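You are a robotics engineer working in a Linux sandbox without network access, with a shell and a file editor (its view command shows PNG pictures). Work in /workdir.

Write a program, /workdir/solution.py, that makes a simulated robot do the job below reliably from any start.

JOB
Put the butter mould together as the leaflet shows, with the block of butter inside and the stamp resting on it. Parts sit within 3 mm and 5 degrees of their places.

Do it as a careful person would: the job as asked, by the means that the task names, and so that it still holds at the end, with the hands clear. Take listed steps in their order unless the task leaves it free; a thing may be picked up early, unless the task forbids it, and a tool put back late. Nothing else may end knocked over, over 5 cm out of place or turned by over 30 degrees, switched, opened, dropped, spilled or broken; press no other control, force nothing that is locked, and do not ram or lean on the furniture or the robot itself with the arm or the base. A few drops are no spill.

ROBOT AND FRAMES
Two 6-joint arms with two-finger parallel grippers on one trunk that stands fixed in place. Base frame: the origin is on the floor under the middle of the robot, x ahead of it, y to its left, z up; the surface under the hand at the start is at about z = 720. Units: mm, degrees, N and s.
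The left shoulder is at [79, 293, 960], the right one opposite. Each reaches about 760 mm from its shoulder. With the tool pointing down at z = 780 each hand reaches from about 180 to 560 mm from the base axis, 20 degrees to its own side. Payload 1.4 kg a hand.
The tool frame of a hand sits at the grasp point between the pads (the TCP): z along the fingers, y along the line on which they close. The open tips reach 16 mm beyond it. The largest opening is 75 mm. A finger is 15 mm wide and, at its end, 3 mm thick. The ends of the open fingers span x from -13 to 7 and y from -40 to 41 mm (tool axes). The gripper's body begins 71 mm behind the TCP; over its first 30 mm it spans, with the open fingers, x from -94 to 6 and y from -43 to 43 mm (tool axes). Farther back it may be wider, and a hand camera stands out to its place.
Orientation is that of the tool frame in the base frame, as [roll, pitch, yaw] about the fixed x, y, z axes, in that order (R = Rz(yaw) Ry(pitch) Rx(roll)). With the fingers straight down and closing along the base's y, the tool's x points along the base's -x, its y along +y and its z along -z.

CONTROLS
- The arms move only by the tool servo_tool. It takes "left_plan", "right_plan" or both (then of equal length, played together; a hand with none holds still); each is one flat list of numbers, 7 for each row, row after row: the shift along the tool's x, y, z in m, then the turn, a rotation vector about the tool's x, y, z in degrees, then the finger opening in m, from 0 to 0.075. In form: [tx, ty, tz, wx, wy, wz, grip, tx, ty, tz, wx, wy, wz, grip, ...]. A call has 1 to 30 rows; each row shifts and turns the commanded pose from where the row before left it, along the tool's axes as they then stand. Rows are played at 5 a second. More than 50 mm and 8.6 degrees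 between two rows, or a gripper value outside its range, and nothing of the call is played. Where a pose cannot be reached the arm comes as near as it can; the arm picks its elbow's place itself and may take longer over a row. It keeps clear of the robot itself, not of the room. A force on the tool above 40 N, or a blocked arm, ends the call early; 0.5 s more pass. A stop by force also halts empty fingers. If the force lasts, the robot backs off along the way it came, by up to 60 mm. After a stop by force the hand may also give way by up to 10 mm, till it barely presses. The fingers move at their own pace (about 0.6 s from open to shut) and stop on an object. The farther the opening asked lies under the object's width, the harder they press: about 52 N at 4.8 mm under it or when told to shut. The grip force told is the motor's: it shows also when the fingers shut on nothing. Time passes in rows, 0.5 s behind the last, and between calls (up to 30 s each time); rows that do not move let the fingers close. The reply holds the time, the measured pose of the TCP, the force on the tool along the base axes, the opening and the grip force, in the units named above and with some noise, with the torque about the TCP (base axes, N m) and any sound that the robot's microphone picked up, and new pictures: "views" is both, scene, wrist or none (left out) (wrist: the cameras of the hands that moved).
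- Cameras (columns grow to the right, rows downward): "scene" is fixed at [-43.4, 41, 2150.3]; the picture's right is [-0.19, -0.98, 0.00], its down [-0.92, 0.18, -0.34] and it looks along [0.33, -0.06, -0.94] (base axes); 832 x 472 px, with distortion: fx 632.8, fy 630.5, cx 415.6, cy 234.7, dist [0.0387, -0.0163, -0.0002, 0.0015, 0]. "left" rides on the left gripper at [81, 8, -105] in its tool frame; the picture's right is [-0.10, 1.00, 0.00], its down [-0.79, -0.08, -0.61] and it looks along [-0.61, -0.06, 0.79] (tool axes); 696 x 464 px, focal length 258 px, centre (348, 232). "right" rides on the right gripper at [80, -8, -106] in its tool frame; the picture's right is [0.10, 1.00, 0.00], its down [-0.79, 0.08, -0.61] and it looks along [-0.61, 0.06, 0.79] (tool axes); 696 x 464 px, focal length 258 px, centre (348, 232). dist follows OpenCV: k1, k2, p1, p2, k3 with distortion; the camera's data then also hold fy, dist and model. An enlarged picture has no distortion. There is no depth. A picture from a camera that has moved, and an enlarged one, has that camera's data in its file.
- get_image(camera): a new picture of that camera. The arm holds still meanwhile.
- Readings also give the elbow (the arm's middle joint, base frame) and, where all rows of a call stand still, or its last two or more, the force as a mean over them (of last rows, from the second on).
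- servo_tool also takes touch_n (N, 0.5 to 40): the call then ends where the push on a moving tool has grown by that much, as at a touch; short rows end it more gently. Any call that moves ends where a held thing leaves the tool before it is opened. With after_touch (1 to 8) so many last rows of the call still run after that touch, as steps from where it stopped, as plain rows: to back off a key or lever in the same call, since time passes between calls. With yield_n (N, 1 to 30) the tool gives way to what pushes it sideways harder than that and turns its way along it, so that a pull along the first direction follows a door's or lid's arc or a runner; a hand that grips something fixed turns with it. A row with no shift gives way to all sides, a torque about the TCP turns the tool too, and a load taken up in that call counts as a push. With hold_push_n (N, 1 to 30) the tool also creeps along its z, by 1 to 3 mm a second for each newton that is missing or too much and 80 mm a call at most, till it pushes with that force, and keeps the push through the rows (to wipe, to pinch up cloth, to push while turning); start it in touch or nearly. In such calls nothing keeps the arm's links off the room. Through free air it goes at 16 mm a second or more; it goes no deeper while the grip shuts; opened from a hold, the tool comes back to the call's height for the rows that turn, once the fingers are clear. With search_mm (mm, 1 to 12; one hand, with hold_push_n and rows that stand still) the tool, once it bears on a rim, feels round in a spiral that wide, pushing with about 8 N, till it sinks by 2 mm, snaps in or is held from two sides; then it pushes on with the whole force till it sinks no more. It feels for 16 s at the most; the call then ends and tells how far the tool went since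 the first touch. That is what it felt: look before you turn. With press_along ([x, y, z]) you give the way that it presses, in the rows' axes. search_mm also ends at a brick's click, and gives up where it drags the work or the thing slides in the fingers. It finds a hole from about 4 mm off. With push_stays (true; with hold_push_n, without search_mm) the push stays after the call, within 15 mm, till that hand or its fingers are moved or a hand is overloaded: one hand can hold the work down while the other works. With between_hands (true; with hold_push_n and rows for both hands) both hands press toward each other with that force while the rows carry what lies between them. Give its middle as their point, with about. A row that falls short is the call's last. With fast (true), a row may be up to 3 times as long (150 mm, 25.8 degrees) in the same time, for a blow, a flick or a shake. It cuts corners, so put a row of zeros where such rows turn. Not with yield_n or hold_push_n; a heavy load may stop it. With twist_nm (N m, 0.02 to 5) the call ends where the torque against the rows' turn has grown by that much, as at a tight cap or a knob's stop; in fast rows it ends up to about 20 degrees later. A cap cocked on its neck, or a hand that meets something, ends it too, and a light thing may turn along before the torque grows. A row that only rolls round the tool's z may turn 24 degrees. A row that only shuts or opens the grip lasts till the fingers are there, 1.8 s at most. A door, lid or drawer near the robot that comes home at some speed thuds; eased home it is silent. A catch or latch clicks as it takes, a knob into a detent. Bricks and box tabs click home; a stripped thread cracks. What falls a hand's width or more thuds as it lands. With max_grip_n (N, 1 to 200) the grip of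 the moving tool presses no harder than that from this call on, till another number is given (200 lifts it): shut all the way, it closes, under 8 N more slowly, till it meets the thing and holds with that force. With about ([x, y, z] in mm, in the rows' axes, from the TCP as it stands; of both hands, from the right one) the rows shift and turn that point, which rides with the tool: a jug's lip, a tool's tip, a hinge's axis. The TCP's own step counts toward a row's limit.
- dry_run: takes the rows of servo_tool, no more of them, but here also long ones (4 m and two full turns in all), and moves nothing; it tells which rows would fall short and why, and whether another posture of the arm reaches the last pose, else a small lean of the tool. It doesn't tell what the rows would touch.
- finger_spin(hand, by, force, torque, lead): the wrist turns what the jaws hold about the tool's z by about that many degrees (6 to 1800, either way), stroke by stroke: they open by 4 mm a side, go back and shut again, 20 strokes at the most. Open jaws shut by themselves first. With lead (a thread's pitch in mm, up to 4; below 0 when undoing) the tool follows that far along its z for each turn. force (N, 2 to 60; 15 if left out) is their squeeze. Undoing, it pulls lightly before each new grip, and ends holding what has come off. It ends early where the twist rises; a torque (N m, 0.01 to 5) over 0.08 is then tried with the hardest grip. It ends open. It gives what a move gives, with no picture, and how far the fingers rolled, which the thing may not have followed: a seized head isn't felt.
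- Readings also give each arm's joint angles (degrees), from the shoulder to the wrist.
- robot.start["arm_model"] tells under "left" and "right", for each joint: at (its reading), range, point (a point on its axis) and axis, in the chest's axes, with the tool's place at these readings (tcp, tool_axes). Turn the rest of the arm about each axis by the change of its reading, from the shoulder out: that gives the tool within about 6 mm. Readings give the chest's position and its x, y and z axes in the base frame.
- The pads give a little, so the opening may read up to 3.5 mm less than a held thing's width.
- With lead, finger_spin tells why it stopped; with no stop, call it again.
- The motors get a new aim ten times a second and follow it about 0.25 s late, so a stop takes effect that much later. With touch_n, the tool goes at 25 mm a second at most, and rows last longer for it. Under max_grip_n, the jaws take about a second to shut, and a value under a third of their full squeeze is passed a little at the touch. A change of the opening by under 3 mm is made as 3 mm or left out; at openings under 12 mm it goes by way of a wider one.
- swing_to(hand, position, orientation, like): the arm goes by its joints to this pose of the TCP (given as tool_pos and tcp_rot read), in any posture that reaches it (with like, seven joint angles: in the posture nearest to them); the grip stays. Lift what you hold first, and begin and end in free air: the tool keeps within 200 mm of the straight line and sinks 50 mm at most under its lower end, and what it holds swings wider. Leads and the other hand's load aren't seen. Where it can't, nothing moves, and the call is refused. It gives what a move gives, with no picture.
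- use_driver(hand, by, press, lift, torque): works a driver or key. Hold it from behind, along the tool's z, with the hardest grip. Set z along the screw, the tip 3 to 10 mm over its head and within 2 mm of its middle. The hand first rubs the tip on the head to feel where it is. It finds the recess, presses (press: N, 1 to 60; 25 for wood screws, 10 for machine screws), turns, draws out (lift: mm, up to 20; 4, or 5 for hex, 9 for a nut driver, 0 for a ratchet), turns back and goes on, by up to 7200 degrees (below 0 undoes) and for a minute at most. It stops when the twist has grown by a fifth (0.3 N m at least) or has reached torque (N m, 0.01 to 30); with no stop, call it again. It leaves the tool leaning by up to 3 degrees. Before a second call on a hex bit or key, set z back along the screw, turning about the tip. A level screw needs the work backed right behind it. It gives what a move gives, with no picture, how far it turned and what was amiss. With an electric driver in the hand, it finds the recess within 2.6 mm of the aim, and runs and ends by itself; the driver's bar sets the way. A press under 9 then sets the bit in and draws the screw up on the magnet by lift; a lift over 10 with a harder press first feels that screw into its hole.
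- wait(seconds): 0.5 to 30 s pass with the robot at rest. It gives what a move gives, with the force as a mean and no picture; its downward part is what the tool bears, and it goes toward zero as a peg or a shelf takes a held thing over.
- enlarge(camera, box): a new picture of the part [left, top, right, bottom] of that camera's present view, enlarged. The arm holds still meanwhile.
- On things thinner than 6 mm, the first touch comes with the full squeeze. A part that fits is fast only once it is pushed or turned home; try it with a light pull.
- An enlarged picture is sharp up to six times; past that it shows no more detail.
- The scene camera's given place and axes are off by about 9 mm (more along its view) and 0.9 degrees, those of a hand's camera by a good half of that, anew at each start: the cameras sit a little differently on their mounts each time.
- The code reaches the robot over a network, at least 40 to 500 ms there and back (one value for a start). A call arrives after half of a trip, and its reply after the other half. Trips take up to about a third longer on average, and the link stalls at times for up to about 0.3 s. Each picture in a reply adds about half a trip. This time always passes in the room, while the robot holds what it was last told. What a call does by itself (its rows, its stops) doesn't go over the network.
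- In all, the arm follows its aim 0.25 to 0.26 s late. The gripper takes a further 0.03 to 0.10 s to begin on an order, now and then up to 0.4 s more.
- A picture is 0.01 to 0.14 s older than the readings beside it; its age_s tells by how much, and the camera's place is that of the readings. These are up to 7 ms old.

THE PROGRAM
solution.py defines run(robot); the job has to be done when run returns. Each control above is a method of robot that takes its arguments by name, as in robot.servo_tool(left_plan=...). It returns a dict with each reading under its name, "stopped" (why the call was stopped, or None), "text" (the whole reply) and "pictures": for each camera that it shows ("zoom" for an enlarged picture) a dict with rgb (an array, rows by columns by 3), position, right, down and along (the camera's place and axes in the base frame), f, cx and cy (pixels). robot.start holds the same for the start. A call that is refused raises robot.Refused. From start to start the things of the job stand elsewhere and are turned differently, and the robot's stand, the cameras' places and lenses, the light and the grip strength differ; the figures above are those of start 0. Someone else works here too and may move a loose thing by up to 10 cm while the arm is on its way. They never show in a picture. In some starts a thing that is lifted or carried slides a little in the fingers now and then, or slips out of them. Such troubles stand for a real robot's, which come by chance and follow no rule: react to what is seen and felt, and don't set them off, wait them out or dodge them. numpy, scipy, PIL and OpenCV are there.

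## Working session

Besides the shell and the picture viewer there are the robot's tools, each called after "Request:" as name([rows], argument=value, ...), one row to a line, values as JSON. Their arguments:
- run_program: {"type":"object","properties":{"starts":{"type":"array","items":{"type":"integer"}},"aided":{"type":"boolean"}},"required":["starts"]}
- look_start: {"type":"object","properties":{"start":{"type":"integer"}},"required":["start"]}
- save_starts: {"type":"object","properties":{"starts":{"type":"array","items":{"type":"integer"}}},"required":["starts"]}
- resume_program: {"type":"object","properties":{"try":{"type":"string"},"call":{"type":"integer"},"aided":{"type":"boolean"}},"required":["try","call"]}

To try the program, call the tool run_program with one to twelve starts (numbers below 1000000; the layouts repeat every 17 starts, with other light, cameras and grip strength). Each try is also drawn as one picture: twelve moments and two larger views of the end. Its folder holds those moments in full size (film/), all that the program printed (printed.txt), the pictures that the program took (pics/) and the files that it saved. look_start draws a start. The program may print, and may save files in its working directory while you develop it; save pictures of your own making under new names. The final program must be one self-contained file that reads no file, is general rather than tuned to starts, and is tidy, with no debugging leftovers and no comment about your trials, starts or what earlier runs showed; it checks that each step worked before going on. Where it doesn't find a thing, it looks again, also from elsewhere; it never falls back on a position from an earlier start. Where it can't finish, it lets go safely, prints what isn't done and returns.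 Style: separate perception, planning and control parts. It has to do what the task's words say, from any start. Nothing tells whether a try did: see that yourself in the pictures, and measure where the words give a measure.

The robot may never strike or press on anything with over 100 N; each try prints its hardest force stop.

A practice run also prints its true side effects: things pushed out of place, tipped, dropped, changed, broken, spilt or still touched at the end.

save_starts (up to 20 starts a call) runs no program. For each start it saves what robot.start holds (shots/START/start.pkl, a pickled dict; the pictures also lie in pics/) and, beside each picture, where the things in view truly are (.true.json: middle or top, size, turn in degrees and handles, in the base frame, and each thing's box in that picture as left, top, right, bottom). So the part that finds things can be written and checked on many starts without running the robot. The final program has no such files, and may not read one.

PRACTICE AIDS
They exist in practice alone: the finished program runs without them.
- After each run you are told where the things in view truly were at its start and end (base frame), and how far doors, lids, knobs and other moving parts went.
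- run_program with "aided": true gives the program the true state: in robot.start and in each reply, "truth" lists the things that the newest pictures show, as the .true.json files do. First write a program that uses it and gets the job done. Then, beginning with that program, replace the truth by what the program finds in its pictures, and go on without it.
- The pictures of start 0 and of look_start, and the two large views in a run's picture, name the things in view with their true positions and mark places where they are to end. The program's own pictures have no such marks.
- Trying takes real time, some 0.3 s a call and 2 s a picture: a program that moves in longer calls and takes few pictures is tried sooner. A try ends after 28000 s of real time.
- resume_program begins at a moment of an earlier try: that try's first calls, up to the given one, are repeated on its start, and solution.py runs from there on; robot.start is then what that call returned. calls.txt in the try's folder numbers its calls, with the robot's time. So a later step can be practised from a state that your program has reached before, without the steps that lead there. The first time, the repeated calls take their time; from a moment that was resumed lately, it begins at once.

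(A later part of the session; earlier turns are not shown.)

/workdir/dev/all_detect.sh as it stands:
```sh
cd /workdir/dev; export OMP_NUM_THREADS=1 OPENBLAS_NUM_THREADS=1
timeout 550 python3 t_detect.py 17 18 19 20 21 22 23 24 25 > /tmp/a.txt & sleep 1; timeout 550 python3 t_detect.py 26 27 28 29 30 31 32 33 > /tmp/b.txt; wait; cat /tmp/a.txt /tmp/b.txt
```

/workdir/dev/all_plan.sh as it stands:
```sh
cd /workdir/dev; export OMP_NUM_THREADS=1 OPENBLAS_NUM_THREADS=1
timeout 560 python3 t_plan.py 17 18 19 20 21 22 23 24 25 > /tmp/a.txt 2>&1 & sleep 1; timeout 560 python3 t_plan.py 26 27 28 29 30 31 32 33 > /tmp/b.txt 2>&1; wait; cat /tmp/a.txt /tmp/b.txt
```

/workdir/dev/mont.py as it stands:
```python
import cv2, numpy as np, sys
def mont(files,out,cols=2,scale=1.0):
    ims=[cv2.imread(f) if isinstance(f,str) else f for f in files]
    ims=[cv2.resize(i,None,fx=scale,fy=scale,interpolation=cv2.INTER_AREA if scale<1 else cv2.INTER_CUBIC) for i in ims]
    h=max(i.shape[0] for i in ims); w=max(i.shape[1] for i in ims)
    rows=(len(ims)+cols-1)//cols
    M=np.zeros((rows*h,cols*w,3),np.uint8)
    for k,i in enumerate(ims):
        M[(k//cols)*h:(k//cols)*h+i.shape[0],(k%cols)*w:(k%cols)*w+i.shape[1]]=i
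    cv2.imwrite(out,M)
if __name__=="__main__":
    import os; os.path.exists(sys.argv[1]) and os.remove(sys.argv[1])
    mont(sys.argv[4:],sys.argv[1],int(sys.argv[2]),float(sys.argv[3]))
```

```bash
cd /workdir && cat dev/t_detect.py && cat src/40_world.py
```

```text
from offline import *
from mont import mont
import os
_t=World._try_place; _f=World.find; _m=Template.match; LOG=[]; O=[]; M=[]
def m(self,*a):
    r=_m(self,*a); M.append('%s%s'%(a[0].view.camera[0],'-' if r is None else '%.0f'%(100*r))); return r
Template.match=m
def tp(self,thing,*a):
    M.clear(); r=_t(self,thing,*a); e=error(thing,TR); LOG.append((r,'%.2f(%s)%s'%(r,''.join(M),'' if e is None else '[%.0f/%.0f]'%e),e)); return r
def f(self,th,*a):
    LOG.clear(); v=_f(self,th,*a); L=sorted(LOG,key=lambda t:-t[0]); e=error(th,TR) if v else None
    if not v or len(L)>1 or (e and (e[0]>45 or abs(e[1])>4)):
        wrong=[l for l in L[1:] if l[2] and (l[2][0]>45 or abs(l[2][1])>8)]
        O.append('%s:%s %s'%(th.name[:5],'' if v else 'NONE',' '.join(l[1] for l in L[:1]+wrong[:1])))
    return v
World._try_place=tp; World.find=f
for n in map(int,sys.argv[1:]):
    t0=time.time(); R,arms,w,cal=parked(n); TR=LAYOUTS[n%17]; O.clear()
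    pics=w.survey()
    E=[e for e in (error(th,TR) for th in w.known()) if e]
    print(n,all(cal),'LOST' ,[t.name for t in w.lost()],'err %.0f/%.0f'%tuple(np.abs(E).max(0)),' | '.join(O),'%.0fs'%(time.time()-t0),flush=True)
    mont([overlay(w,p.view,w.known()) for p in pics],f'/tmp/det{n}.png',2)
class JointLink(Link):
    """An arm. Its value is how far the true joint angles lie from the readings."""

    def __init__(self, linkage, reading):
        super().__init__(np.zeros(6))
        self.linkage, self.reading = linkage, reading

    def matrix(self):
        return self.linkage.forward(self.reading + self.value)

    def basis(self):
        return self.linkage.jacobian(self.reading + self.value)

    def moved(self, value, change):
        return value + change


class Hand(Body):
    """What is believed about one arm and its fingers."""

    def __init__(self, side, link):
        super().__init__(side, None, link)
        self.linkage, self.width = link.linkage, FULL_OPENING

    @property
    def joints(self):
        return self.link.reading + self.link.value

    def solids(self, with_camera=True):
        return arm_solids(self.linkage, self.joints, self.width, with_camera)


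# How freely a thing can shift (mm) and turn (degrees) where it is.
LYING = np.array([1, 1, 0.05, 0.02, 0.02, 0.6])
LEANING = np.array([1, 1, 1, 1.5, 1.5, 1])
TUMBLED = np.array([1, 1, 1, 2, 2, 2])
RACKED = np.array([1.5, 0.6, 0.15, 0.8, 0.15, 0.4])


class Thing(Body):
    """A thing of the job. Its parent is the hand, rack or base that bears it; None for the table."""

    def __init__(self, kind, link):
        super().__init__(kind.name, kind.shape, link)
        self.kind, self.freedom, self.seat, self.groove_votes = kind, LYING, None, 0.0
        self.lost, self.handled = True, False
        self.trail = np.zeros(3), np.inf    # where it was last known to be, and how far from there it is looked for

    @property
    def root(self):
        return self.parent if isinstance(self.parent, Thing) else self

    @property
    def solid(self):
        return self.pose, self.shape.solid

    @property
    def corners(self):
        return apply(self.pose, self.shape.corners)

    @property
    def pivot(self):
        """The axes, in its own frame, to which its freedom refers."""
        if isinstance(self.parent, Hand):
            return inverse(self.link.value) @ shift(*PAD)
        return np.eye(4) if self.parent else pose(self.link.value[:3, :3].T)


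def lying_pose(kind, place):
    """The pose on the table into which a thing sinks from a pose just over it."""
    rest = max(kind.rests, key=lambda rest: (place @ inverse(rest))[2, 2])
    level = place @ inverse(rest)
    return shift(level[0, 3], level[1, 3], TABLE) @ turn("z", heading(level)) @ rest


def is_seated(place, seat):
    return (offset(place, seat) < (3, 4)).all()


def grounded(shape, place):
    """A pose over the origin with the same rotation, and the shape's lowest corner at height 0."""
    rotation = pose(place[:3, :3])
    return shift(z=-apply(rotation, shape.corners)[:, 2].min()) @ rotation


def camera_pose(picture):
    left, _, right = np.linalg.svd(np.array([picture["right"], picture["down"], picture["along"]], float).T)
    return pose(left @ right, picture["position"])


class World:
    """Where the things, the hands and the cameras are believed to be."""

    JOINT_ERROR = np.array([0.8, 1.2, 1.5, 2.2, 2.2, 2.2])
    GOOD_FIT, SURE_FIT, CLEAR_FIT, PLAIN_FIT = 0.5, 0.68, 0.75, 0.82
    FINEST_PIXEL = 0.28

    def __init__(self, robot, arms):
        self.robot, self.belief, self.rng = robot, Belief(), np.random.default_rng(0)
        pictures = robot.start["pictures"]
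        chains = {"scene": [self.belief.add(Link(camera_pose(pictures["scene"])), (8, 8, 16, 1, 1, 1))]}
        self.hands, self.things, self.fixtures, self.ground = {}, [], [], np.zeros((0, 3))
        for side, arm in arms.items():
            link = self.belief.add(JointLink(arm.linkage, arm.joints), self.JOINT_ERROR)
            mount = Link(inverse(link.matrix()) @ camera_pose(pictures[side]))
            self.hands[side], chains[side] = Hand(side, link), [link, self.belief.add(mount, (4, 4, 7, 0.4, 0.4, 0.4))]
        self.cameras = {name: View(name, pictures[name], chain) for name, chain in chains.items()}
        for kind in (BASE, LONG_RACK, SHORT_RACK, HOOP, LEAFLET, BUTTER, STAMP, SLAB):
            thing = self._add(kind)
            if kind in RACKS:
                board, spacing = RACKS[kind]
                for sign in (1, -1):
                    self.put(self._add(board), thing, shift(0, sign * spacing, RACK_FLOOR), RACKED, 1.5)
        self.base = self.all(BASE)[0]

    # What is where

    def _add(self, kind):
        self.things.append(Thing(kind, self.belief.add(Link(np.eye(4)), np.zeros(6))))
        return self.things[-1]

    def all(self, kind):
        return [thing for thing in self.things if thing.kind is kind]

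    def known(self):
        return [thing for thing in self.things if not thing.root.lost]

    def lost(self):
        return [thing for thing in self.things if thing.lost]

    def borne_by(self, body):
        return [thing for thing in self.things if thing.parent is body]

    def held(self):
        return next((thing for thing in self.things if isinstance(thing.parent, Hand)), None)

    def known_near(self, thing):
        """The other things that can show in a close picture of one."""
        return [one for one in self.known() if one is not thing and np.linalg.norm((one.pose - thing.pose)[:3, 3]) < 180]

    def touching(self, thing):
        balls = placed_balls(thing.pose, thing.shape.balls)
        return [one for one in self.known() if one is not thing and clearance(balls, [one.solid]) < 6]

    def family(self, thing):
        """A thing with what it stands in, and whatever else stands in that."""
        return [thing.root] + self.borne_by(thing.root)

    def loose_parts(self):
        """The parts that are not in their seats, in the order of the steps."""
        return [part for kind in STEPS for part in self.all(kind) if part.seat is None]

    def open_seats(self, kind):
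        taken = [part.seat for part in self.all(kind)]
        return [index for index, seat in enumerate(kind.fit.seats) if not any(a is b for a in seat for b in taken)]

    def solids(self, without=()):
        return [thing.solid for thing in self.known() if thing not in without] + self.fixtures

    def occluders(self, camera, without=()):
        return self.solids(without) + [solid for side, hand in self.hands.items() for solid in hand.solids(side != camera)]

    def put(self, thing, parent, place, freedom, doubt=1.0):
        """Notes that a thing now lies at about `place` in its parent's frame."""
        thing.parent, thing.freedom, thing.lost, thing.seat = parent, np.asarray(freedom), False, None
        thing.shape, thing.handled = thing.kind.shape, thing.handled or bool(thing.kind.fit) and isinstance(parent, Hand)
        if thing.kind.soft and isinstance(parent, Hand):
            thing.shape = thing.shape.squeezed(np.abs(place[1, :3]).argmax(), parent.width)
        self.belief.reset(thing.link, place)
        self.loosen(thing, doubt)

    def put_in_seat(self, part, seat):
        self.put(part, self.base, seat, part.kind.fit.slack)
        part.seat = seat

    def _note_if_seated(self, thing):
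        """Allows for a part that has fallen, or was left, in a seat."""
        for index in self.open_seats(thing.kind) if thing.handled and not self.base.lost else ():
            for seat in thing.kind.fit.seats[index]:
                if is_seated(inverse(self.base.pose) @ thing.pose, seat):
                    self.put_in_seat(thing, seat)

    def turn_over(self, thing, axis, degrees):
        """Turns a thing's model about its middle; all that is known of its place is kept."""
        self.belief.attach(thing.link, thing.shape.turned(axis, degrees))
        self.loosen(thing, 1)

    def lose(self, thing):
        thing.trail = thing.pose[:3, 3], 200.0
        thing.parent, thing.lost, thing.seat = None, True, None
        for member in self.family(thing):
            member.groove_votes *= member.seat is not None

    def loosen(self, thing, factor):
        self.belief.loosen(thing.link, factor * thing.freedom, thing.pivot)

    def jostle(self, thing, factor):
        """Allows for a thing having been pushed about, along with what is seated in it."""
        self.loosen(thing.root, factor)
        for member in self.borne_by(thing.root):
            if member.seat is None:
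                self.loosen(member, 0.5)
            else:
                self.put_in_seat(member, member.seat)

    def follow_arm(self, arm, strained):
        """Takes an arm's new readings; the joints' errors change with its posture and its load."""
        hand = self.hands[arm.side]
        travel = np.abs(arm.joints - hand.link.reading)
        if travel.max() > 0.15:
            share = 0.1 + 0.1 * strained + 0.004 * (travel + travel.max())
            self.belief.loosen(hand.link, self.JOINT_ERROR * np.minimum(share, 0.6))
        hand.link.reading, hand.width = arm.joints, arm.width

    def note_ground(self):
        """Remembers where things have stood: between those places the table is known to be."""
        corners = np.vstack([self.ground] + [thing.corners for thing in self.known() if thing.parent is None])
        self.ground = corners[corners[:, 2] < TABLE + 15]

    # Pictures

    def whole_view(self, camera):
        return View(camera, self.robot.get_image(camera=camera)["pictures"][camera], self.cameras[camera].chain)

    def close_view(self, camera, points, margin):
        """A new view, enlarged on some points with `margin` mm round them; None if they are out of sight."""
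        whole = self.cameras[camera]
        seen = apply(inverse(whole.pose), points)
        pixels, pixel_size = whole.pixels(seen), max(np.median(seen[:, 2]), 50) / whole.focal[0]
        pad = 4 + margin / pixel_size
        low, high = np.maximum(pixels.min(axis=0) - pad, 0), np.minimum(pixels.max(axis=0) + pad, whole.size)
        if (high - low).min() < 8 or seen[:, 2].max() < 50:
            return None
        size = np.maximum(high - low, whole.size * np.clip(self.FINEST_PIXEL / pixel_size, 1 / 6, 1))
        low = np.clip((low + high - size) / 2, 0, whole.size - size)
        reply = self.robot.enlarge(camera=camera, box=[int(edge) for edge in np.r_[low, low + size]])
        return View(camera, reply["pictures"]["zoom"], whole.chain)

    def calibrate(self, view):
        """Finds how a hand's camera sits on its mount, from the fingers that it sees."""
        hand, prior = self.hands[view.camera], self.belief.save()
        fingers = Body("fingers", FingerOutline(hand.width), hand.link)
        (share, _), = fit_edges(self.belief, view, [fingers], list, self.rng)
        if share < self.SURE_FIT:
            self.belief.restore(prior)
        self.belief.loosen(view.chain[1], (0.3, 0.3, 0.4, 0.1, 0.1, 0.1))
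        return share >= self.SURE_FIT

    def _fit_once(self, view, things):
        supports, prior = {}, self.belief.save()
        while things:
            results = fit_edges(self.belief, view, things, lambda: self.occluders(view.camera), self.rng)
            supports.update({thing: share if count >= 15 else None for thing, (share, count) in zip(things, results)})
            good = [thing for thing in things if supports[thing] is None or supports[thing] >= self.GOOD_FIT]
            if len(good) == len(things):
                break
            self.belief.restore(prior)
            things = good
        return supports

    def fit(self, view, things):
        """Fits things to a view. Gives each one's support, or None where too little of it is in sight.

        Things that fit badly get a second chance with more freedom.
        """
        self.belief.loosen(view.chain[-1], (0.05, 0.05, 0.05, 0.02, 0.02, 0.02))
        prior = self.belief.save()
        supports = self._fit_once(view, things)
        doubtful = [thing for thing in things if supports[thing] is not None and supports[thing] < self.SURE_FIT]
        if doubtful:
            first = self.belief.save()
            self.belief.restore(prior)
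            for thing in doubtful:
                self.loosen(thing, 5)
            if view.camera in self.hands:
                self.belief.loosen(view.chain[0], 0.3 * self.JOINT_ERROR)
            second = self._fit_once(view, things)
            gains = {thing: (second[thing] or 0) - support for thing, support in supports.items() if support is not None}
            if sum(gains.values()) > 0.15 and any((second[thing] or 0) > self.SURE_FIT for thing in doubtful):
                return second
            self.belief.restore(first)
        return supports

    def _view_of(self, camera, things, focus=None):
        """A close view of some things, or of some points among them, as wide as the doubt about their places needs."""
        doubt = max(self.belief.spread(thing.chain, self.cameras[camera].chain)[:3].max() for thing in things)
        focus = np.vstack([thing.corners for thing in things]) if focus is None else focus
        return self.close_view(camera, focus, 8 + 2 * doubt)

    def look(self, camera, things, focus=None):
        """Takes a close picture of some things and brings the belief up to date with it."""
        view = self._view_of(camera, things, focus)
        if view is None:
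            return dict.fromkeys(things)
        supports = self.fit(view, things)
        for thing in things:
            if thing.kind is SIDE_BOARD and thing is not self.held() and (supports[thing] or 0) > self.GOOD_FIT:
                self._check_grooves(view, thing)
        return supports

    def _check_grooves(self, view, board):
        """Turns a side board's model round if the pictures, taken together, show the grooves on its other face."""
        board.groove_votes += groove_evidence(view, board.pose, self.occluders(view.camera, [board]))
        if board.groove_votes < -2:
            board.groove_votes *= -1
            self.turn_over(board, "z", 180)
            board.seat = None

    # Searching

    def colour_views(self, cameras):
        return [ColourMaps(self.whole_view(camera), self.occluders(camera)) for camera in cameras]

    def _template(self, thing, rest):
        return Template([(thing.kind, rest)] + [(one.kind, rest @ one.link.value) for one in self.borne_by(thing)], self.rng)

    def _standing_places(self, thing, pictures):
        rest = thing.kind.rests[0]
        template, ranked = self._template(thing, rest), []
        for colours in pictures:
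            colours.discount(self.occluders(colours.view.camera))
            ranked += [(score, (colours, place @ rest)) for score, place in template.likely_places(colours, self.rng)]
        return [candidate for score, candidate in sorted(ranked, key=lambda pair: -pair[0]) if score > 0.5]

    def _tumbled_places(self, part, pictures):
        layers = [([TABLE_SOLID], TABLE_TOP)] + [([one.solid], one.kind.material) for one in self.known() if one is not part]
        silhouettes = [Silhouette(colours, layers + [(self.occluders(colours.view.camera, self.things), WHITE)])
                       for colours in pictures]
        return tumbled_places(part.kind, silhouettes, *part.trail, self.rng)

    def _candidates(self, thing, pictures):
        """What the colours suggest for a lost thing: the picture, a pose, and the thing's freedom there."""
        if not thing.handled:
            for source, place in distinct(self._standing_places(thing, pictures), thing.shape)[:6]:
                yield source, place, LEANING if thing.kind in (BUTTER, LEAFLET) else LYING
        elif not self.base.lost:
            for index in self.open_seats(thing.kind):
                yield pictures[0], self.base.pose @ thing.kind.fit.seats[index][0], 0.3 * LYING
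        if thing.kind.fit and len(pictures) > 1:
            for source, place in distinct(self._tumbled_places(thing, pictures), thing.shape)[:8]:
                yield source, place, TUMBLED

    def _rating(self, thing, colours, supports):
        """How well the edges and the colours of a picture bear out a thing on the table; None if it is out of sight."""
        family, rest = self.family(thing), grounded(thing.shape, thing.pose)
        shares = [supports[member] for member in family if supports[member] is not None]
        match = self._template(thing, rest).match(colours, thing.pose @ inverse(rest), [member.solid for member in family],
                                                  self.occluders(colours.view.camera, family))
        return math.sqrt(np.mean(shares) * match) if shares and match is not None else None

    def _try_place(self, thing, source, place, freedom, pictures):
        """Fits a thing to all pictures, beginning at a place that one of them suggests; rates the outcome."""
        family, ratings = self.family(thing), []
        self.put(thing, None, place, freedom, 5)
        self.belief.loosen(thing.link, (80, 80, 0, 0, 0, 4), thing.pivot)
        self.belief.sighted(thing.chain, source.view.chain, 5 + np.ptp(thing.shape.corners) / 60)
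        for colours in sorted(pictures, key=lambda picture: picture is not source):
            prior = self.belief.save()
            rating = self._rating(thing, colours, self._fit_once(colours.view, family))
            ratings += [] if rating is None else [rating]
            if not ratings or ratings[0] < self.GOOD_FIT:
                return 0.0
            if colours is not source and (rating or 0) < self.SURE_FIT:
                self.belief.restore(prior)
        room = clearance(placed_balls(thing.pose, thing.shape.balls), self.solids(family))
        return (sum(ratings) + 0.5 * self.SURE_FIT) / (len(ratings) + 0.5) if room > -6 else 0.0

    def confirm(self, thing, cameras):
        """Rates a find on close pictures. These also tell it from poses that look the same from afar, and if it lies flat."""
        family, found, trials = self.family(thing), (thing.freedom, self.belief.save()), []
        views = list(filter(None, (self._view_of(camera, family) for camera in cameras)))
        for twin, flat in itertools.product((None, *thing.kind.twins), {False, thing.freedom is TUMBLED}):
            thing.freedom = found[0]
            self.belief.restore(found[1])
            if twin:
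                self.turn_over(thing, *twin)
            if thing.kind.reversible and thing.pose[:3, 2] @ (-0.5, 0, 1) < -0.1:
                self.turn_over(thing, "y", 180)
            if flat and (offset(lying_pose(thing.kind, thing.pose), thing.pose) > (18, 12)).any():
                continue
            if flat:
                self.put(thing, None, lying_pose(thing.kind, thing.pose), LYING, 5)
            supports = [share for share in (self.fit(view, family)[thing] for view in views) if share is not None] or [0]
            favour = abs(thing.pose[2, 2]) * (0.03 if thing.handled else 0.4) + 0.05 * flat + 0.02 * (not twin)
            trials.append((np.mean(supports) + favour, np.mean(sorted(supports)[-2:]), thing.freedom, self.belief.save()))
        _, support, thing.freedom, state = max(trials, key=lambda trial: trial[0])
        self.belief.restore(state)
        return support

    def find(self, thing, pictures, least=0.0):
        """Looks for a lost thing in pictures of one moment."""
        prior, trials = self.belief.save(), []
        for source, place, freedom in self._candidates(thing, pictures):
            rating = self._try_place(thing, source, place, freedom, pictures)
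            trials.append((rating, source, freedom, self.belief.save()))
            self.belief.restore(prior)
            if rating > self.PLAIN_FIT:
                break
        least_afar, least_close = (self.GOOD_FIT, self.CLEAR_FIT) if thing.handled else (self.SURE_FIT, self.GOOD_FIT)
        for rating, source, thing.freedom, state in sorted(trials, key=lambda trial: -trial[0])[:2]:
            self.belief.restore(state)
            cameras = [colours.view.camera for colours in pictures if thing.kind.fit or colours is source]
            if rating > max(least, least_afar) and self.confirm(thing, cameras) > least_close:
                self._note_if_seated(thing)
                return True
        self.belief.restore(prior)
        thing.lost, thing.trail = True, (thing.trail[0], 1.15 * thing.trail[1])
        return False

    def _line_up(self, colours):
        """Fits a picture to the known things and rates them. If they don't fit, what was learnt of the arm is dropped."""
        view, known = colours.view, self.known()
        for last_try in (view.camera not in self.hands, True):
            prior, supports = self.belief.save(), self.fit(view, known)
            ratings = {thing: self._rating(thing, colours, supports) for thing in known if thing.parent is None}
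            ratings = {thing: rating for thing, rating in ratings.items() if rating is not None}
            if ratings and np.percentile(list(ratings.values()), 75) > self.CLEAR_FIT:
                return ratings
            self.belief.restore(prior)
            if last_try or not ratings:
                return {}
            self.belief.reset(view.chain[0], np.zeros(6))
            self.belief.loosen(view.chain[0], self.JOINT_ERROR)

    def _reconsider(self, thing, pictures, ratings):
        """Gives up a place that no picture bears out. One that they bear out only fairly well may yield to a better."""
        if np.mean(ratings) > self.PLAIN_FIT - 0.04:
            return
        freedom = thing.freedom
        self.lose(thing)
        if max(ratings) > self.GOOD_FIT and not self.find(thing, pictures, np.mean(ratings) + 0.05):
            thing.freedom, thing.lost = freedom, False

    def survey(self):
        """Checks the known things and finds what it can. The scene camera's plain finds line the other cameras up."""
        pictures = self.colour_views(self.cameras)
        for thing in self.lost():
            if thing.kind in (BASE, HOOP, *RACKS):
                self.find(thing, pictures[:1], self.CLEAR_FIT)
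        ratings = [self._line_up(colours) for colours in pictures]
        for thing in self.known():
            self._reconsider(thing, pictures, [each[thing] for each in ratings if thing in each] or [1])
        for thing in self.lost():
            self.find(thing, pictures)
        share, place = max((pail_place(colours.view) for colours in pictures), key=lambda pair: pair[0])
        if share > 0.35:
            self.fixtures = [(place, PAIL)]
```

```bash
cd /workdir && sed -i '$d' dev/t_detect.py && sh dev/all_detect.sh 2>&1 | cut -c1-260 | tail -60
```

```text
17 True LOST [] err 2/0 long : 0.82(s87)[6/0] 0.58(s73)[370/63] | butte: 0.81(r90s76l65)[1/-0] 0.00(r71)[12/-24] 14s
18 True LOST [] err 4/1 long : 0.80(s93)[9/-0] 0.65(s74)[405/-64] 8s
19 True LOST [] err 6/1 leafl: 0.82(s85l84r84) | stamp: 0.72(s82l-r-)[1/0] 0.68(s69l-r-)[11/-39] | slab: 0.80(s85l-r-)[1/1] 0.55(r78s58l43)[444/-13] 13s
20 True LOST [] err 3/1 long : 0.80(s88)[9/0] 0.61(s66)[10/-68] | short: 0.76(s70)[7/0] 0.63(s54)[16/89] 8s
21 True LOST [] err 5/1 base: 0.80(s95)[5/0] 0.60(s56)[26/-89] | long : 0.81(s91)[2/0] 0.64(s71)[12/88] 8s
22 True LOST [] err 5/1 base: 0.81(s94)[17/-0] 0.63(s74)[62/-86] 8s
23 True LOST [] err 7/1 base: 0.82(s93)[27/-0] | long : 0.82(s90)[26/0] 0.65(s62)[46/67] 8s
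24 True LOST [] err 12/1 long : 0.80(s92)[18/-0] 0.64(s62)[39/-67] 8s
25 True LOST [] err 5/1 base: 0.81(s94)[20/0] 0.69(s73)[63/0] | stamp: 0.82(r89s-l-)[5/0] 0.69(r73s-l-)[22/-85] 12s
26 True LOST [] err 10/1 long : 0.80(s86)[9/0] 0.66(s62)[19/77] | short: 0.81(s87)[8/-0] 0.57(s63)[443/-6] | butte: 0.84(s85l-r-)[9/-0] | slab: 0.85(r96s97l-)[8/1] 9s
27 True LOST [] err 33/80 long : 0.79(s87)[11/0] 0.66(s70)[18/-90] | short: 0.81(s85)[9/2] 0.65(s59)[9/-88] | hoop:NONE 0.00(s62)[411/-83] 0.00(s58)[424/-82] | slab: 0.76(s80l-r-)[33/-80] 0.75(s92l-r69)[45/2] 11s
28 True LOST [] err 5/1 base:NONE 0.62(s60)[377/-73] 0.62(s66)[342/27] | short:NONE 0.58(s58)[762/-2] 0.57(s63)[702/-2] | hoop: 0.82(s91)[9/1] 0.63(s60)[37/-90] | base: 0.78(r93s49l85)[1/-0] 0.61(r73s39l56)[61/-0] | butte: 0.81(s85l83r67)[0/0] 0.64(s87l68r58)[
29 True LOST ['short rack'] err 7/1 base: 0.81(s94)[12/-0] 0.63(s63)[94/-0] | long :NONE 0.00(s-)[12/-0] 0.00(s68)[372/10] | short:NONE 0.61(s43)[889/-40] 0.59(s57)[270/67] | short:NONE 0.61(r78s-l51)[467/-27] 0.52(r64s-l26)[477/13] | butte: 0.82(s80l-r-)[7/-0
30 True LOST [] err 4/1 long : 0.81(s92) | hoop:NONE 0.00(s-)[36/90] | leafl: 0.83(s83l81r80) 9s
31 True LOST [] err 6/1 long : 0.80(s90)[17/0] 0.63(s60)[38/80] 8s
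32 True LOST [] err 7/1 long : 0.83(s90)[12/1] 8s
33 True LOST [] err 4/1 long : 0.80(s84)[24/-0] 0.66(s64)[64/77] | short: 0.81(s83)[22/-0] 0.67(s74)[425/-17] 9s
```

```bash
cd /workdir && sh dev/all_plan.sh 2>&1 | cut -c1-260 | tail -40
```

```text
0 side /l 4.4 e4:1.2 | side /l 5.1 e1:1.9 | end b/l 0.0 e3:0.5 | end b/l 0.5 e2:0.5 | hoop/r 4.2 e4:0.6 | butte/r 1.8 e4:0.2 | stamp/r 0.1 e4:0.8 3s
1 side /l 0.1 e4:1.3 | side /l 2.0 e4:1.0 | end b/l 0.0 e4:0.5 | end b/l 0.0 e3:0.5 | hoop/r 5.6 e4:0.5 | butte/r 3.8 e4:0.7 | stamp/r 0.4 e4:0.8 2s
2 side /l 4.0 -> TABLE(344,14,-104 d523/122)[63s] | side /r 5.0[3s] e2:0.9 | side /l 8.2 -> TABLE(479,64,-10 d322/23)[28s] | side /r 2.0 e2:0.9 | end b/r 3.7 e2:0.5 | end b/l 3.8 e3:0.5 | hoop/r 5.6 e3:0.5 | butte/r 7.7 e4:0.8 | stamp/r 2.1 -> TABLE(232,-184,-
3 side /l 1.3 e3:1.2 | side /l 2.4 e4:0.9 | end b/l 0.1 e3:0.5 | end b/l 2.1 e2:0.5 | hoop/r 4.9 e4:0.6 | butte/r 7.7 e4:0.8 | stamp/r 1.0 e3:0.8 3s
4 side /l 0.5 e3:0.9 | side /l 4.7 e4:1.3 | end b/l 0.1 e3:0.5 | end b/r 1.9 e3:0.5 | hoop/r 3.6 e4:0.6 | butte/r 3.8 e4:0.7 | stamp/r 0.4 e3:0.8 3s
5 side /l 0.0 e4:1.3 | side /l 1.1 e3:1.1 | end b/l 0.0 e4:0.5 | end b/l 0.1 e3:0.5 | hoop/r 4.2 e4:0.6 | butte/l 4.0 e4:0.7 | stamp/r 1.0 e4:0.8 3s
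6 side /l 1.8 e4:1.3 | long /l 4.0 -> TABLE(529,300,105 d116/2)[23s] | side /l 0.4 e4:1.3 | end b/l 0.0 e4:0.5 | end b/l 2.1 e2:1.1 | hoop/r 3.5 e2:0.6 | butte/r 4.9 e4:0.0 | stamp/r 0.4 e4:0.8 | long /l 4.2 -> TABLE(646,304,104 d117/2) 26s
7 base/l 11.6 -> TABLE(447,1,180 d72/9)[26s] | side /l 0.7 e4:1.3 | long /l 4.3 -> TABLE(586,267,-124 d46/35)[21s] | side /l 1.5 e4:1.2 | end b/l 0.1 e3:0.5 | end b/l 1.0 e2:0.4 | hoop/r 3.2 e4:0.6 | butte/r 2.2 e4:0.4 | stamp/r 0.1 e3:0.8 | long /l 4.3 -> TAB
8 side /l 6.4[20s] e4:1.1 | long /l 9.5 -> TABLE(570,52,-110 d79/14)[21s] | side /r 2.8 e4:0.6 | end b/l 2.1 e2:0.5 | end b/l 2.5 -> TABLE(422,93,108 d130/41)[30s] | end b/r 2.0 e2:0.5 | hoop/r 5.1 e4:0.6 | butte/r 2.2 e4:0.4 | stamp/r 0.2 e3:0.8 | long /l 8.3
9 base/r 11.0 -> TABLE(386,-58,-120 d168/9)[24s] | side /l 0.4 e2:1.4 | side /l 0.7 e4:1.3 | end b/l 0.1 e3:0.5 | end b/l 0.4 e2:0.4 | hoop/r 3.3 e4:0.6 | butte/r 0.9 e4:0.1 | stamp/r 0.0 e4:0.8 28s
10 side /l 0.0 e4:1.3 | side /l 0.8 e2:1.4 | end b/l 0.1 e2:0.5 | end b/l 0.2 e2:0.5 | hoop/r 3.2 e4:0.6 | butte/r 2.2 e4:0.4 | stamp/r 0.2 e3:0.8 4s
11 base/r 25.0 -> TABLE(448,-97,-115 d87/6)[20s] | side /l 1.6[22s] e2:0.9 | side /l 8.0 -> TABLE(490,87,-176 d230/71)[31s] | side /r 1.0 e4:1.2 | end b/l 0.4 e2:0.5 | end b/l 1.0 e2:0.4 | hoop/r 4.1 e4:0.6 | butte/r 1.0 e4:0.1 | stamp/r 0.1 e4:0.8 74s
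12 base/r 10.4 -> TABLE(403,-106,104 d148/16)[25s] | side /l 0.3 e3:0.9 | side /l 0.4 e3:1.3 | end b/l 0.3 e2:0.5 | end b/r 0.4 e4:0.5 | hoop/r 3.2 e4:0.6 | butte/r 0.8 e4:0.1 | stamp/r 0.0 e4:0.8 30s
13 base/r 31.0 -> TABLE(426,-134,96 d122/36)[22s] | side /r 6.0[22s] e4:1.4 | side /l 6.0 e4:0.3 | end b/l 0.5 e2:0.5 | end b/l 8.7 e1:2.5 | hoop/r 3.2 e4:0.6 | butte/r 2.2 e4:0.4 | stamp/r 0.0 e4:0.8 46s
14 base/r 21.9 -> TABLE(532,-126,95 d74/41)[19s] | side /l 5.1 e2:1.3 | side /r 5.4 e4:0.2 | end b/r 0.4 e3:0.5 | end b/r 1.0 e4:0.4 | hoop/r 3.5 e4:0.6 | butte/r 1.6 e4:0.1 | stamp/r 0.4 e4:0.8 22s
15 side /l 0.5 e2:1.3 | side /l 3.7 e3:0.9 | end b/r 1.0 e4:0.4 | end b/r 1.9 e4:0.5 | hoop/r 4.6 e2:0.6 | butte/r 3.6 e4:0.6 | stamp/r 0.4 e4:0.8 3s
16 side /l 1.4 e3:0.9 | side /r 4.3 e4:0.3 | end b/r 1.0 e3:0.4 | end b/l 2.2 e2:1.0 | hoop/r 6.1 e4:0.5 | butte/r 3.4 e4:0.4 | stamp/r 0.2 e3:0.8 3s
```

```bash
cd /workdir && ls runs | tail -15 && cat dev/brief.sh && sh dev/brief.sh runs/049_start219* 2>/dev/null | cut -c1-220 | tail -60
```

```text
048_start209
048_start210
048_start211
049_start200
049_start212
049_start213
049_start214
049_start215
049_start216
049_start218
049_start219
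049_start220
049_start221
049_start223
049_start234
#!/bin/bash
# brief log: plans, mishaps, results
grep -E "===|MISHAP|SEATED|STOP|SOUND|taken|push_home False|survey|END|FINAL|TEST|Error" $1/log.txt | cut -c1-170
[19 8s]  survey 21 lost []
[19 8s] === PLAN side board left cost 0.6 [ 24.9  -0.   59.6  31.3  -0.  177.3] SEAT [ -0.  -33.5]
[22 26s] MISHAP the side board lies otherwise than thought in take
[23 28s] === PLAN side board left cost 0.6 [-24.9   0.   59.6   0.  -20.    0. ] SEAT [ 0.  33.5]
[35 45s]  taken, width 11.3 N 57.0 in hand [-0.4 -0.2  2.5 -0.3 -0.1  0. ]
[63 93s]  SEATED side board
[63 93s] === PLAN side board left cost 3.7 [  24.9   -0.2   59.6  -31.2    4.6 -176.7] SEAT [ -0.  -33.5]
[83 127s]  taken, width 11.3 N 56.9 in hand [-2.4 -0.1 -2.7 -0.1  0.2  0.1]
[84 129s] STOP servo_tool stopped in row 5 (left hand): the held thing left the tool; the commanded pose is now the measured one []
[84 129s] MISHAP the side board left the fingers in travel
[93 137s]  survey 59 lost []
[93 137s] === PLAN side board left cost 0.7 [ 24.9  -0.   59.6  31.3  -0.  177.3] SEAT [ -0.  -33.5]
[96 153s] MISHAP the side board lies otherwise than thought in take
[97 155s] === PLAN side board left cost 3.4 [  24.9   -0.2   59.6  -31.2    4.6 -176.7] SEAT [ -0.  -33.5]
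[118 192s]  taken, width 11.3 N 57.5 in hand [-0.9  0.3  2.7  0.4 -0.1 -0.2]
[146 240s]  SEATED side board
[146 240s] === PLAN end board right cost 1.0 [  5.6  -0.   49.7  46.6  -0.  173.9] SEAT [52.  0.]
[160 269s]  taken, width 9.0 N 57.4 in hand [-2.9  0.1  3.2  0.3  0.8  0.1]
[206 346s]  SEATED end board
[206 346s] === PLAN end board left cost 1.8 [  9.9  -0.   52.4 -15.7   0.  179.3] SEAT [-52.   0.]
[219 368s]  taken, width 9.0 N 56.8 in hand [-0.8  0.1 -1.5 -0.1 -0.8 -0.1]
[247 419s]  SEATED end board
[247 419s] === PLAN hoop right cost 4.4 [-73.1   4.9  21.6 -15.7 -15.7 -89. ] SEAT [0. 0.]
[264 450s]  taken, width 11.1 N 57.4 in hand [ 0.2 -3.   2.8 -0.5 -0.4  0. ]
[291 496s]  SEATED hoop
[291 496s] === PLAN butter right cost 3.3 [  4.   -0.   50.4  15.7  -0.  179.3] SEAT [0. 0.]
[305 519s]  taken, width 47.2 N 8.9 in hand [-3.4 -0.1  1.7 -0.1  3.2 -0.1]
[371 634s]  SEATED butter
[371 634s] === PLAN stamp right cost 0.4 [  1.3  -4.7  52.6  18.3 -14.  103.8] SEAT [0. 0.]
[376 641s] MISHAP the stamp is not where it was in take
[384 649s]  survey 169 lost []
[384 649s] === PLAN stamp right cost 0.4 [ -4.9   0.   52.6   0.  -20.    0. ] SEAT [0. 0.]
[403 691s] STOP servo_tool stopped in row 8 (right hand): the held thing left the tool; the commanded pose is now the measured one []
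[403 691s] MISHAP the stamp left the fingers in take
[413 701s]  survey 184 lost []
[413 701s] === PLAN stamp right cost 19.6 [  65.1  -14.1  -11.1 -125.8  107.6    8.7] SHOVE [ 499.4 -436.8] [126.2   0. ] z
[433 750s]  survey 199 lost []
[433 750s] === PLAN stamp right cost 0.4 [   1.3    4.7   52.6  -18.3  -14.  -103.8] SEAT [0. 0.]
[445 776s]  taken, width 28.6 N 57.0 in hand [ 0.1  0.4 -0.1  0.1  0.  -0.2]
[478 828s]  SEATED stamp
[478 828s] === PLAN None
[483 834s] END real 1737 s cpu 96 s
```

```bash
cd /workdir && cat src/80_skills.py src/90_job.py
```

```text
class Mishap(Exception):
    """A step did not go as planned."""


class Surprise(Mishap):
    """A step was given up because things are not as its plan took them to be."""


class Skills:
    """What the hands can do, each step with its check."""

    ATTEMPTS = 5        # to get a part into its seat with one hold
    STRONG = 200.0      # no limit on the grip
    SHOVE_FORCE = 1.0   # about what it takes to slide a part

    def __init__(self, robot):
        self.arms = {side: Arm(robot, side) for side in ("left", "right")}
        self.world = World(robot, self.arms)
        self.router, self.planner, self.held_width = Router(self.world), Planner(self.world), 0.0

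    # Moving

    def _follow(self, side, path, speed=30.0, free=True):
        arm, hand = self.arms[side], self.world.hands[side]
        done = arm.follow(np.array(path) - hand.link.value, speed, free)
        self.world.follow_arm(arm, not free)
        for load in self.world.borne_by(hand):
            if hand.width < 0.6 * self.held_width:
                self.world.lose(load)
                raise Mishap(f"the {load.name} left the fingers")
        if not done:
            raise Mishap(f"the {side} arm was stopped: {arm.reply['stopped'] or 'out of reach'}")

    def travel(self, side, goal):
        path = self.router.route(side, goal)
        if path is None:
            raise Mishap(f"the {side} arm has no free way")
        self._follow(side, path)

    def _travel_to(self, side, tool):
        self.travel(side, self.router.within_reach(side, tool))

    def park(self, side):
        arm = self.arms[side]
        if np.abs(self.world.hands[side].joints - POST).max() > 8:
            self.travel(side, POST)
        if arm.adrift:
            arm.anchor()
            self.world.follow_arm(arm, False)

    def park_both(self):
        for hand in sorted(self.world.hands.values(), key=lambda hand: len(self.world.borne_by(hand))):
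            self.park(hand.name)

    def _glide(self, side, tools, speed=8.0, free=False):
        """Moves the tool on straight lines through some poses."""
        tools, dense = [self.world.hands[side].pose] + list(tools), []
        for start, end in zip(tools, tools[1:]):
            count = 1 + int(np.linalg.norm(end[:3, 3] - start[:3, 3]) / 25)
            dense += [between(start, end, (step + 1) / count) for step in range(count)]
        self._follow(side, self.router.within_reach(side, np.array(dense)), speed, free)

    def _settle(self, side, tool, point, tolerance, free=True, lift=10.0):
        """Comes down to a pose from just above, again until a point on the tool is within tolerance."""
        hand, bias = self.world.hands[side], np.zeros(3)
        wanted = apply(hand.linkage.forward(self.router.within_reach(side, tool)), point)
        for again in range(5):
            path = self.router.within_reach(side, shift(*-bias) @ shift(z=(lift, 0)) @ tool)
            if again:
                self._follow(side, path[:1], 5)
            self._follow(side, path, 5, free)
            miss = (apply(hand.pose, point) - wanted) * (1, 1, 0.6 * free)
            if np.linalg.norm(miss) < tolerance:
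                return
            bias += 0.0 if free else 0.5 * miss

    def _grip(self, side, opening, force=STRONG):
        self.arms[side].grip(float(opening), force)
        self.world.follow_arm(self.arms[side], False)

    def _open(self, hand, opening, force):
        """Opens the fingers. Where they spread against something, they come off it and go a little higher."""
        for _ in range(3):
            self._grip(hand.name, opening)
            if hand.width > opening - 2:
                return
            self._grip(hand.name, max(hand.width - 3, 0), force)
            self._glide(hand.name, [shift(z=4) @ hand.pose], 5)

    def rise(self, side):
        """Takes a hand, with whatever it holds, straight up from the work."""
        hand = self.world.hands[side]
        if not self.world.borne_by(hand) and hand.width < 6:
            self._grip(side, 10)
        if hand.pose[2, 3] < TABLE + 160:
            self._glide(side, [shift(z=TABLE + 170 - hand.pose[2, 3]) @ hand.pose])

    # Looking

    def _see(self, side, thing):
        """Brings the belief about a thing up to date; a thing that is not found near its place is lost."""
        world, place, held = self.world, thing.root.pose, thing is self.world.held()
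        for camera, factor, enough in ((side, 0, world.SURE_FIT), (side, 12, world.GOOD_FIT),
                                       (other(side), 5, world.GOOD_FIT if held else world.SURE_FIT)):
            world.loosen(thing.root, factor)
            support = world.look(camera, world.family(thing))[thing] or 0
            if not held and offset(thing.root.pose, place)[0] > 20:
                world.lose(thing.root)
                raise Surprise(f"the {thing.root.name} has moved")
            if support > enough:
                return
        if not held:
            world.lose(thing)
        raise Surprise(f"the {thing.name} is not where it was")

    def _see_mould(self, side, part, seat):
        """Looks at a part and the mould with both hands' cameras; gives the part's supports."""
        world, base = self.world, self.world.base
        things = list(dict.fromkeys(world.family(base) + [part]))
        focus = np.vstack([part.corners, apply(base.pose @ seat, part.shape.corners)])
        looks = [world.look(other(side), things, np.vstack([focus, base.corners])), world.look(side, things, focus)]
        if max(look[base] or 0 for look in looks) < world.GOOD_FIT:
            self._see(side, base)
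        else:
            self._check_mould([one for one in world.borne_by(base) if one is not part], looks)
        return [look[part] for look in looks if look[part] is not None]

    def _check_mould(self, parts, looks):
        """Makes sure that some parts, as far as they show, are still in their seats. In doubt, all cameras look again."""
        world = self.world

        def unseen():
            return [part for part in parts
                    if max((look[part] for look in looks if look[part] is not None), default=1) < world.GOOD_FIT]

        if unseen() or not looks:
            world.jostle(world.base, 2)
            looks = looks + [world.look(camera, world.family(world.base)) for camera in world.cameras]
        for part in unseen():
            world.lose(part)
        if unseen():
            raise Mishap(f"the {unseen()[0].name} is not in its seat")

    def _see_held(self, side, part, seat, doubt):
        """Looks at a held part and the mould, both of which may have shifted."""
        self.world.loosen(part, doubt)
        self.world.jostle(self.world.base, doubt)
        if max(self._see_mould(side, part, seat), default=1) < self.world.SURE_FIT:
            self._see(side, part)

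    def inspect(self):
        """Takes the hands away and looks the mould over."""
        self.park_both()
        self.world.jostle(self.world.base, 2)
        self._see("left", self.world.base)
        self._check_mould(self.world.borne_by(self.world.base), [])

    # Taking and letting go

    def _reach_for(self, carry, opening):
        """Brings an open hand down to its pose on a thing, by sight; gives the twist by which it is off."""
        world, thing, side = self.world, carry.thing, carry.side
        hand, planned = world.hands[side], thing.pose

        def tool(share=0.0):
            return hover(thing.pose @ carry.taken, share)

        def see():
            self._see(side, thing)
            if (offset(thing.pose, planned) > (30, 15)).any():
                raise Surprise(f"the {thing.name} lies otherwise than thought")

        if thing is not world.held():
            self.park(other(side))
        self._grip(side, opening)
        self._travel_to(side, tool(1))
        world.jostle(thing, 3)
        if thing.handled and thing.kind.reversible and thing.parent is None:
            world.confirm(thing, [side, other(side)])
        see()
        self._glide(side, [tool(0.5)], 12, free=True)
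        see()
        for tolerance in (3.5, 4.5, 6):
            self._settle(side, tool(0.38), PAD, np.clip(0.3 * (hand.width - carry.width), 1.4, 2.0))
            self._glide(side, [tool()], 6)
            see()
            found = to_twist(inverse(tool()) @ hand.pose)
            if math.hypot(0.7 * found[0], found[2]) < tolerance:
                return found
            self._glide(side, [tool(0.38)], 6)
        raise Mishap(f"the fingers did not get down to the {thing.name}")

    def shove(self, carry):
        """Pushes a part along with the fingertips; it then has to be found anew."""
        part, hand, move = carry.thing, self.world.hands[carry.side], carry.place @ inverse(carry.thing.pose)
        self._reach_for(carry, carry.width)
        tool, force, part.handled = part.pose @ carry.taken, self.SHOVE_FORCE * move[:3, 3] / np.linalg.norm(move[:3, 3]), True
        path = self.router.within_reach(hand.name, slide_path(tool, move @ tool))
        self.world.lose(part)
        self._follow(hand.name, [joints + hand.linkage.give(joints, TIP, force) for joints in path], 6, free=False)
        self._glide(hand.name, [hover(hand.pose)])

    def take(self, carry):
        """Closes a hand on a thing; a part is then lifted clear, or left by the other hand if that has it."""
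        world, thing, side, giver = self.world, carry.thing, carry.side, carry.thing.parent
        hand, opening = world.hands[side], min(carry.width + thing.kind.play, FULL_OPENING)
        found = self._reach_for(carry, opening)
        self._grip(side, 0, thing.kind.force)
        if not -5 < hand.width - carry.width < 3:
            self._grip(side, opening)
            raise Mishap(f"the fingers did not close on the {thing.name}")
        self.held_width, bearers = hand.width, {one.root for one in world.touching(thing)}
        world.put(thing, hand, inverse(carry.held @ from_twist(found * (1, 0, 1, 0, 1, 0))), thing.kind.hold, 2)
        if not thing.kind.fit:
            return
        if isinstance(giver, Hand):
            self._grip(giver.name, FULL_OPENING)
            self._glide(giver.name, [giver.pose @ shift(z=-60)])
        else:
            self._glide(side, [shift(z=self.planner.lift(thing)) @ hand.pose], 6)
        for bearer in bearers:
            world.jostle(bearer, 2)
        self._see(side, thing)

    def let_go(self, thing, parent=None):
        """Opens the hand that holds a thing and backs it off. The thing is then borne by `parent`, or by the table."""
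        world, hand = self.world, thing.parent
        self.arms[hand.name].relax()
        self._open(hand, release_opening(hand.width + 2), thing.kind.force)
        if parent:
            world.put(thing, parent, inverse(parent.pose) @ thing.pose, LEANING, 2)
        else:
            world.put(thing, None, lying_pose(thing.kind, thing.pose), LYING, 4)
        self._glide(hand.name, [shift(z=22) @ hand.pose @ shift(z=-25)])

    # Putting down

    def deliver(self, carry):
        """Brings a held thing to its seat, to the other hand or to its place on the table."""
        if carry.seat is not None:
            return self._insert(carry.thing, carry.side, carry.seat)
        thing, side = carry.thing, carry.side
        if carry.sequel:
            self.park(other(side))
            self._travel_to(side, carry.place @ inverse(thing.link.value))
            self.take(carry.sequel)
            return self.deliver(carry.sequel)
        if thing.kind.fit:
            self._travel_to(side, shift(z=Planner.LIFT + 10) @ carry.place @ inverse(thing.link.value))
            self.world.loosen(thing, 2)
            self.world.look(side, [thing] + self.world.known_near(thing))
            self._glide(side, shift(z=(8, -5)) @ carry.place @ inverse(thing.link.value), 5)
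        else:
            self._glide(side, slide_path(thing.pose, carry.place) @ inverse(thing.link.value))
        self.let_go(thing)
        self._see(side, thing)

    def set_down(self, part):
        """Lowers a part onto whatever is under it, and lets it go."""
        hand, depths = part.parent, np.arange(2, 500, 2)
        balls = np.vstack([placed_balls(part.pose, part.shape.balls), hand_balls(hand.pose, hand.width)])
        gaps = clearance(placed_balls(shift(z=-depths), balls), [TABLE_SOLID] + self.world.solids([part]))
        self._glide(hand.name, [shift(z=-depths[np.argmax(gaps < 0)]) @ hand.pose])
        self.let_go(part)

    def _tool_for(self, part, place):
        """The tool's pose that brings a held part to a place in the base's frame."""
        return self.world.base.pose @ place @ inverse(part.link.value)

    def _height(self, part, seat, pick=max):
        """How far the corners of a part lie above where they would in a seat: at the most, or at the least."""
        return pick(apply(inverse(seat) @ inverse(self.world.base.pose) @ part.pose, part.shape.corners)[:, 2]
                    - part.shape.corners[:, 2])

    def _insert(self, part, side, seat):
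        world, fit = self.world, part.kind.fit
        self.park(other(side))
        self._travel_to(side, self._tool_for(part, shift(z=fit.rim + 32) @ seat))
        for attempt in range(self.ATTEMPTS):
            self._see_held(side, part, seat, 2.5)
            ways = self.planner.entries(part, seat)
            if not ways:
                break
            landing, *steps = ways[attempt % len(ways)][1]
            self._land(part, side, seat, landing)
            self._feel_along(part, side, seat, steps)
            if self._push_home(part, side, seat) and self._centre(part, side, seat):
                self.let_go(part, world.base)
                return self._check_seated(part, side, seat)
            self._glide(side, [shift(z=fit.rim + 22 - self._height(part, seat, min)) @ world.hands[side].pose], 6)
        raise Mishap(f"the {part.name} does not go in as it is held")

    def _land(self, part, side, seat, step):
        """Sets a part's leading corner lightly into the gap that it is to enter."""
        for height in (13, 0, 0, 0):
            self._settle(side, self._tool_for(part, shift(z=height) @ step.place), apply(part.link.value, step.point),
                         2.0 if height else 1.0, free=height > 0)
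            self._see_held(side, part, seat, 0.3)
            miss = apply(inverse(self.world.base.pose) @ part.pose, step.point) - apply(step.place, step.point)
            if not height and np.linalg.norm(miss * (1, 1, 0.15)) < 1.5:
                return

    def _feel_along(self, part, side, seat, steps):
        """Takes a part through some steps in which it bears on the mould, and then looks where both have got to."""
        linkage, axes, path = part.parent.linkage, self.world.base.pose[:3, :3], []
        for step in steps:
            joints = self.router.within_reach(side, self._tool_for(part, step.place))
            path.append(joints + linkage.give(joints, apply(part.link.value, step.point), axes @ step.force))
        self._follow(side, path, 5, free=False)
        self._see_held(side, part, seat, 2.0)

    def _push_home(self, part, side, seat):
        """Lowers a part that has entered the mould, rocking it where it sticks; tells whether it got there."""
        fit, last = part.kind.fit, self.planner.release_height(part, seat)
        height, stalls, stuck = self._height(part, seat), 0, False
        while height > 1.1 * last + 2.5:
            if height > fit.rim - 3.5 or stalls > 2:
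                return False
            self._feel_along(part, side, seat, lowering_steps(fit, seat, height, last, stuck))
            before, height = height, self._height(part, seat)
            stuck = height > before - 3
            stalls += stuck
        return True

    def _centre(self, part, side, seat):
        """Brings a part that has room to spare over the middle of its seat; tells whether it may be let go there."""
        fit, last = part.kind.fit, self.planner.release_height(part, seat)
        for tolerance in (1.2, 1.5, 1.8, 2.1) if fit.drop else ():
            x, y, height = apply(inverse(self.world.base.pose @ seat), part.pose[:3, 3])
            if math.hypot(x, y) < tolerance and height > last - 5:
                break
            self._settle(side, self._tool_for(part, shift(z=last) @ seat), part.link.value[:3, 3], tolerance,
                         lift=min(fit.rim - last - 4, 10))
            self._see_held(side, part, seat, 0.3)
        return self._push_home(part, side, seat)

    def _check_seated(self, part, side, seat):
        """Makes sure that a released part lies in its seat; otherwise notes where it does lie."""
        world, released = self.world, shift(z=-part.kind.fit.drop) @ part.link.value
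        world.jostle(world.base, 1.5)
        world.put_in_seat(part, seat)
        if np.mean(self._see_mould(side, part, seat) or 0) > world.SURE_FIT:
            return
        world.put(part, world.base, released, LEANING, 3)
        seen = max(self._see_mould(side, part, seat), default=0) > world.GOOD_FIT
        if seen and is_seated(part.link.value, seat):
            return world.put_in_seat(part, seat)
        if not seen:
            world.lose(part)
        raise Mishap(f"the {part.name} is not in its seat")
# ----------------------------------------------------------------------------
# The job
# ----------------------------------------------------------------------------

class Job:
    """Works through the leaflet's steps, and starts anew from what it sees when one goes wrong."""

    MOST_CARRIES, MOST_REPEATS = 50, 5

    def __init__(self, robot):
        self.robot, self.skills, self.mishaps = robot, Skills(robot), collections.Counter()
        self.world, self.planner = self.skills.world, self.skills.planner
        self.uncalibrated = [side for side in self.world.hands if not self.world.calibrate(self.world.cameras[side])]
        self.unsettled, self.in_doubt, self.tries = True, True, 0
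        self.troubles = (Mishap, robot.Refused, np.linalg.LinAlgError)

    def run(self):
        for _ in range(self.MOST_CARRIES):
            try:
                if not self._advance():
                    break
            except self.troubles as mishap:
                print(f"Planning anew: {mishap}")
                self.unsettled, self.in_doubt = True, self.in_doubt or not isinstance(mishap, Surprise)
                stage = str(mishap), len(self.world.loose_parts())
                self.mishaps[stage] += 1
                if self.mishaps[stage] > self.MOST_REPEATS:
                    break
        self._withdraw()
        self._report()

    def _advance(self):
        """Makes the next carry; tells whether there was one to make."""
        if self.unsettled:
            self._step_back()
        self._locate()
        held = self.world.held()
        self.tries = self.tries + 1 if held else 0
        carry = self.planner.onward(held, may_seat=self.tries < 2) if held else self.planner.next_carry()
        if carry is None:
            self.skills.inspect()
            return False
        if not np.isfinite(carry.cost):
            for part in self.world.loose_parts():
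                if part.handled and part is not held:
                    self.world.lose(part)
            raise Mishap("no hand has a way to make the next step")
        if not held:
            self._begin(carry)
        if self.world.held():
            self.skills.deliver(carry)
        return True

    def _begin(self, carry):
        try:
            (self.skills.shove if carry.held is None else self.skills.take)(carry)
        except Mishap as mishap:
            if not isinstance(mishap, Surprise):
                self.planner.discourage(carry)
            raise

    def _step_back(self):
        """Frees the hands from whatever they were doing; a part stays in the fingers."""
        held = self.world.held()
        if held and not held.kind.fit:
            self.skills.let_go(held)
        for side in self.world.hands:
            self.skills.rise(side)
        for side, arm in self.skills.arms.items():
            if arm.adrift:
                self.skills.park(side)
        self.unsettled = False

    def _missing(self):
        return [thing for thing in self.world.lost() if thing is self.world.base or thing.kind.fit or self.world.borne_by(thing)]

    def _locate(self):
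        """Checks all places after a mishap, and finds what is lost: from the posts, then from one lookout after another."""
        world, skills = self.world, self.skills
        if not self._missing() and (world.held() or not self.in_doubt):
            return
        skills.park_both()
        self.in_doubt = False
        self.uncalibrated = [side for side in self.uncalibrated if not world.calibrate(world.whole_view(side))]
        world.survey()
        for posture, side in itertools.product(LOOKOUTS, world.hands):
            if self._missing():
                skills.park(other(side))
                skills.travel(side, posture)
                world.survey()
        world.note_ground()
        if world.base.lost and world.borne_by(world.base):
            world.lose(world.borne_by(world.base)[-1])      # the mould looks different if its last part has come out
        if self._missing():
            raise Mishap(f"the {self._missing()[0].name} is nowhere to be seen")

    def _withdraw(self):
        """Puts down what is still held and takes both hands clear."""
        for last_try in (False, False, True, True):
            try:
                self._step_back()
                held = self.world.held()
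                carry = held and self.planner.onward(held, may_seat=False)
                if carry and np.isfinite(carry.cost) and not last_try:
                    self.skills.deliver(carry)
                elif held:
                    self.skills.set_down(held)
                return self.skills.park_both()
            except self.troubles as mishap:
                print(f"While withdrawing: {mishap}")

    def _report(self):
        undone = [part.name for part in self.world.loose_parts()]
        print("Not in place: " + ", ".join(undone) if undone else "The mould is put together.")


def run(robot):
    Job(robot).run()
```

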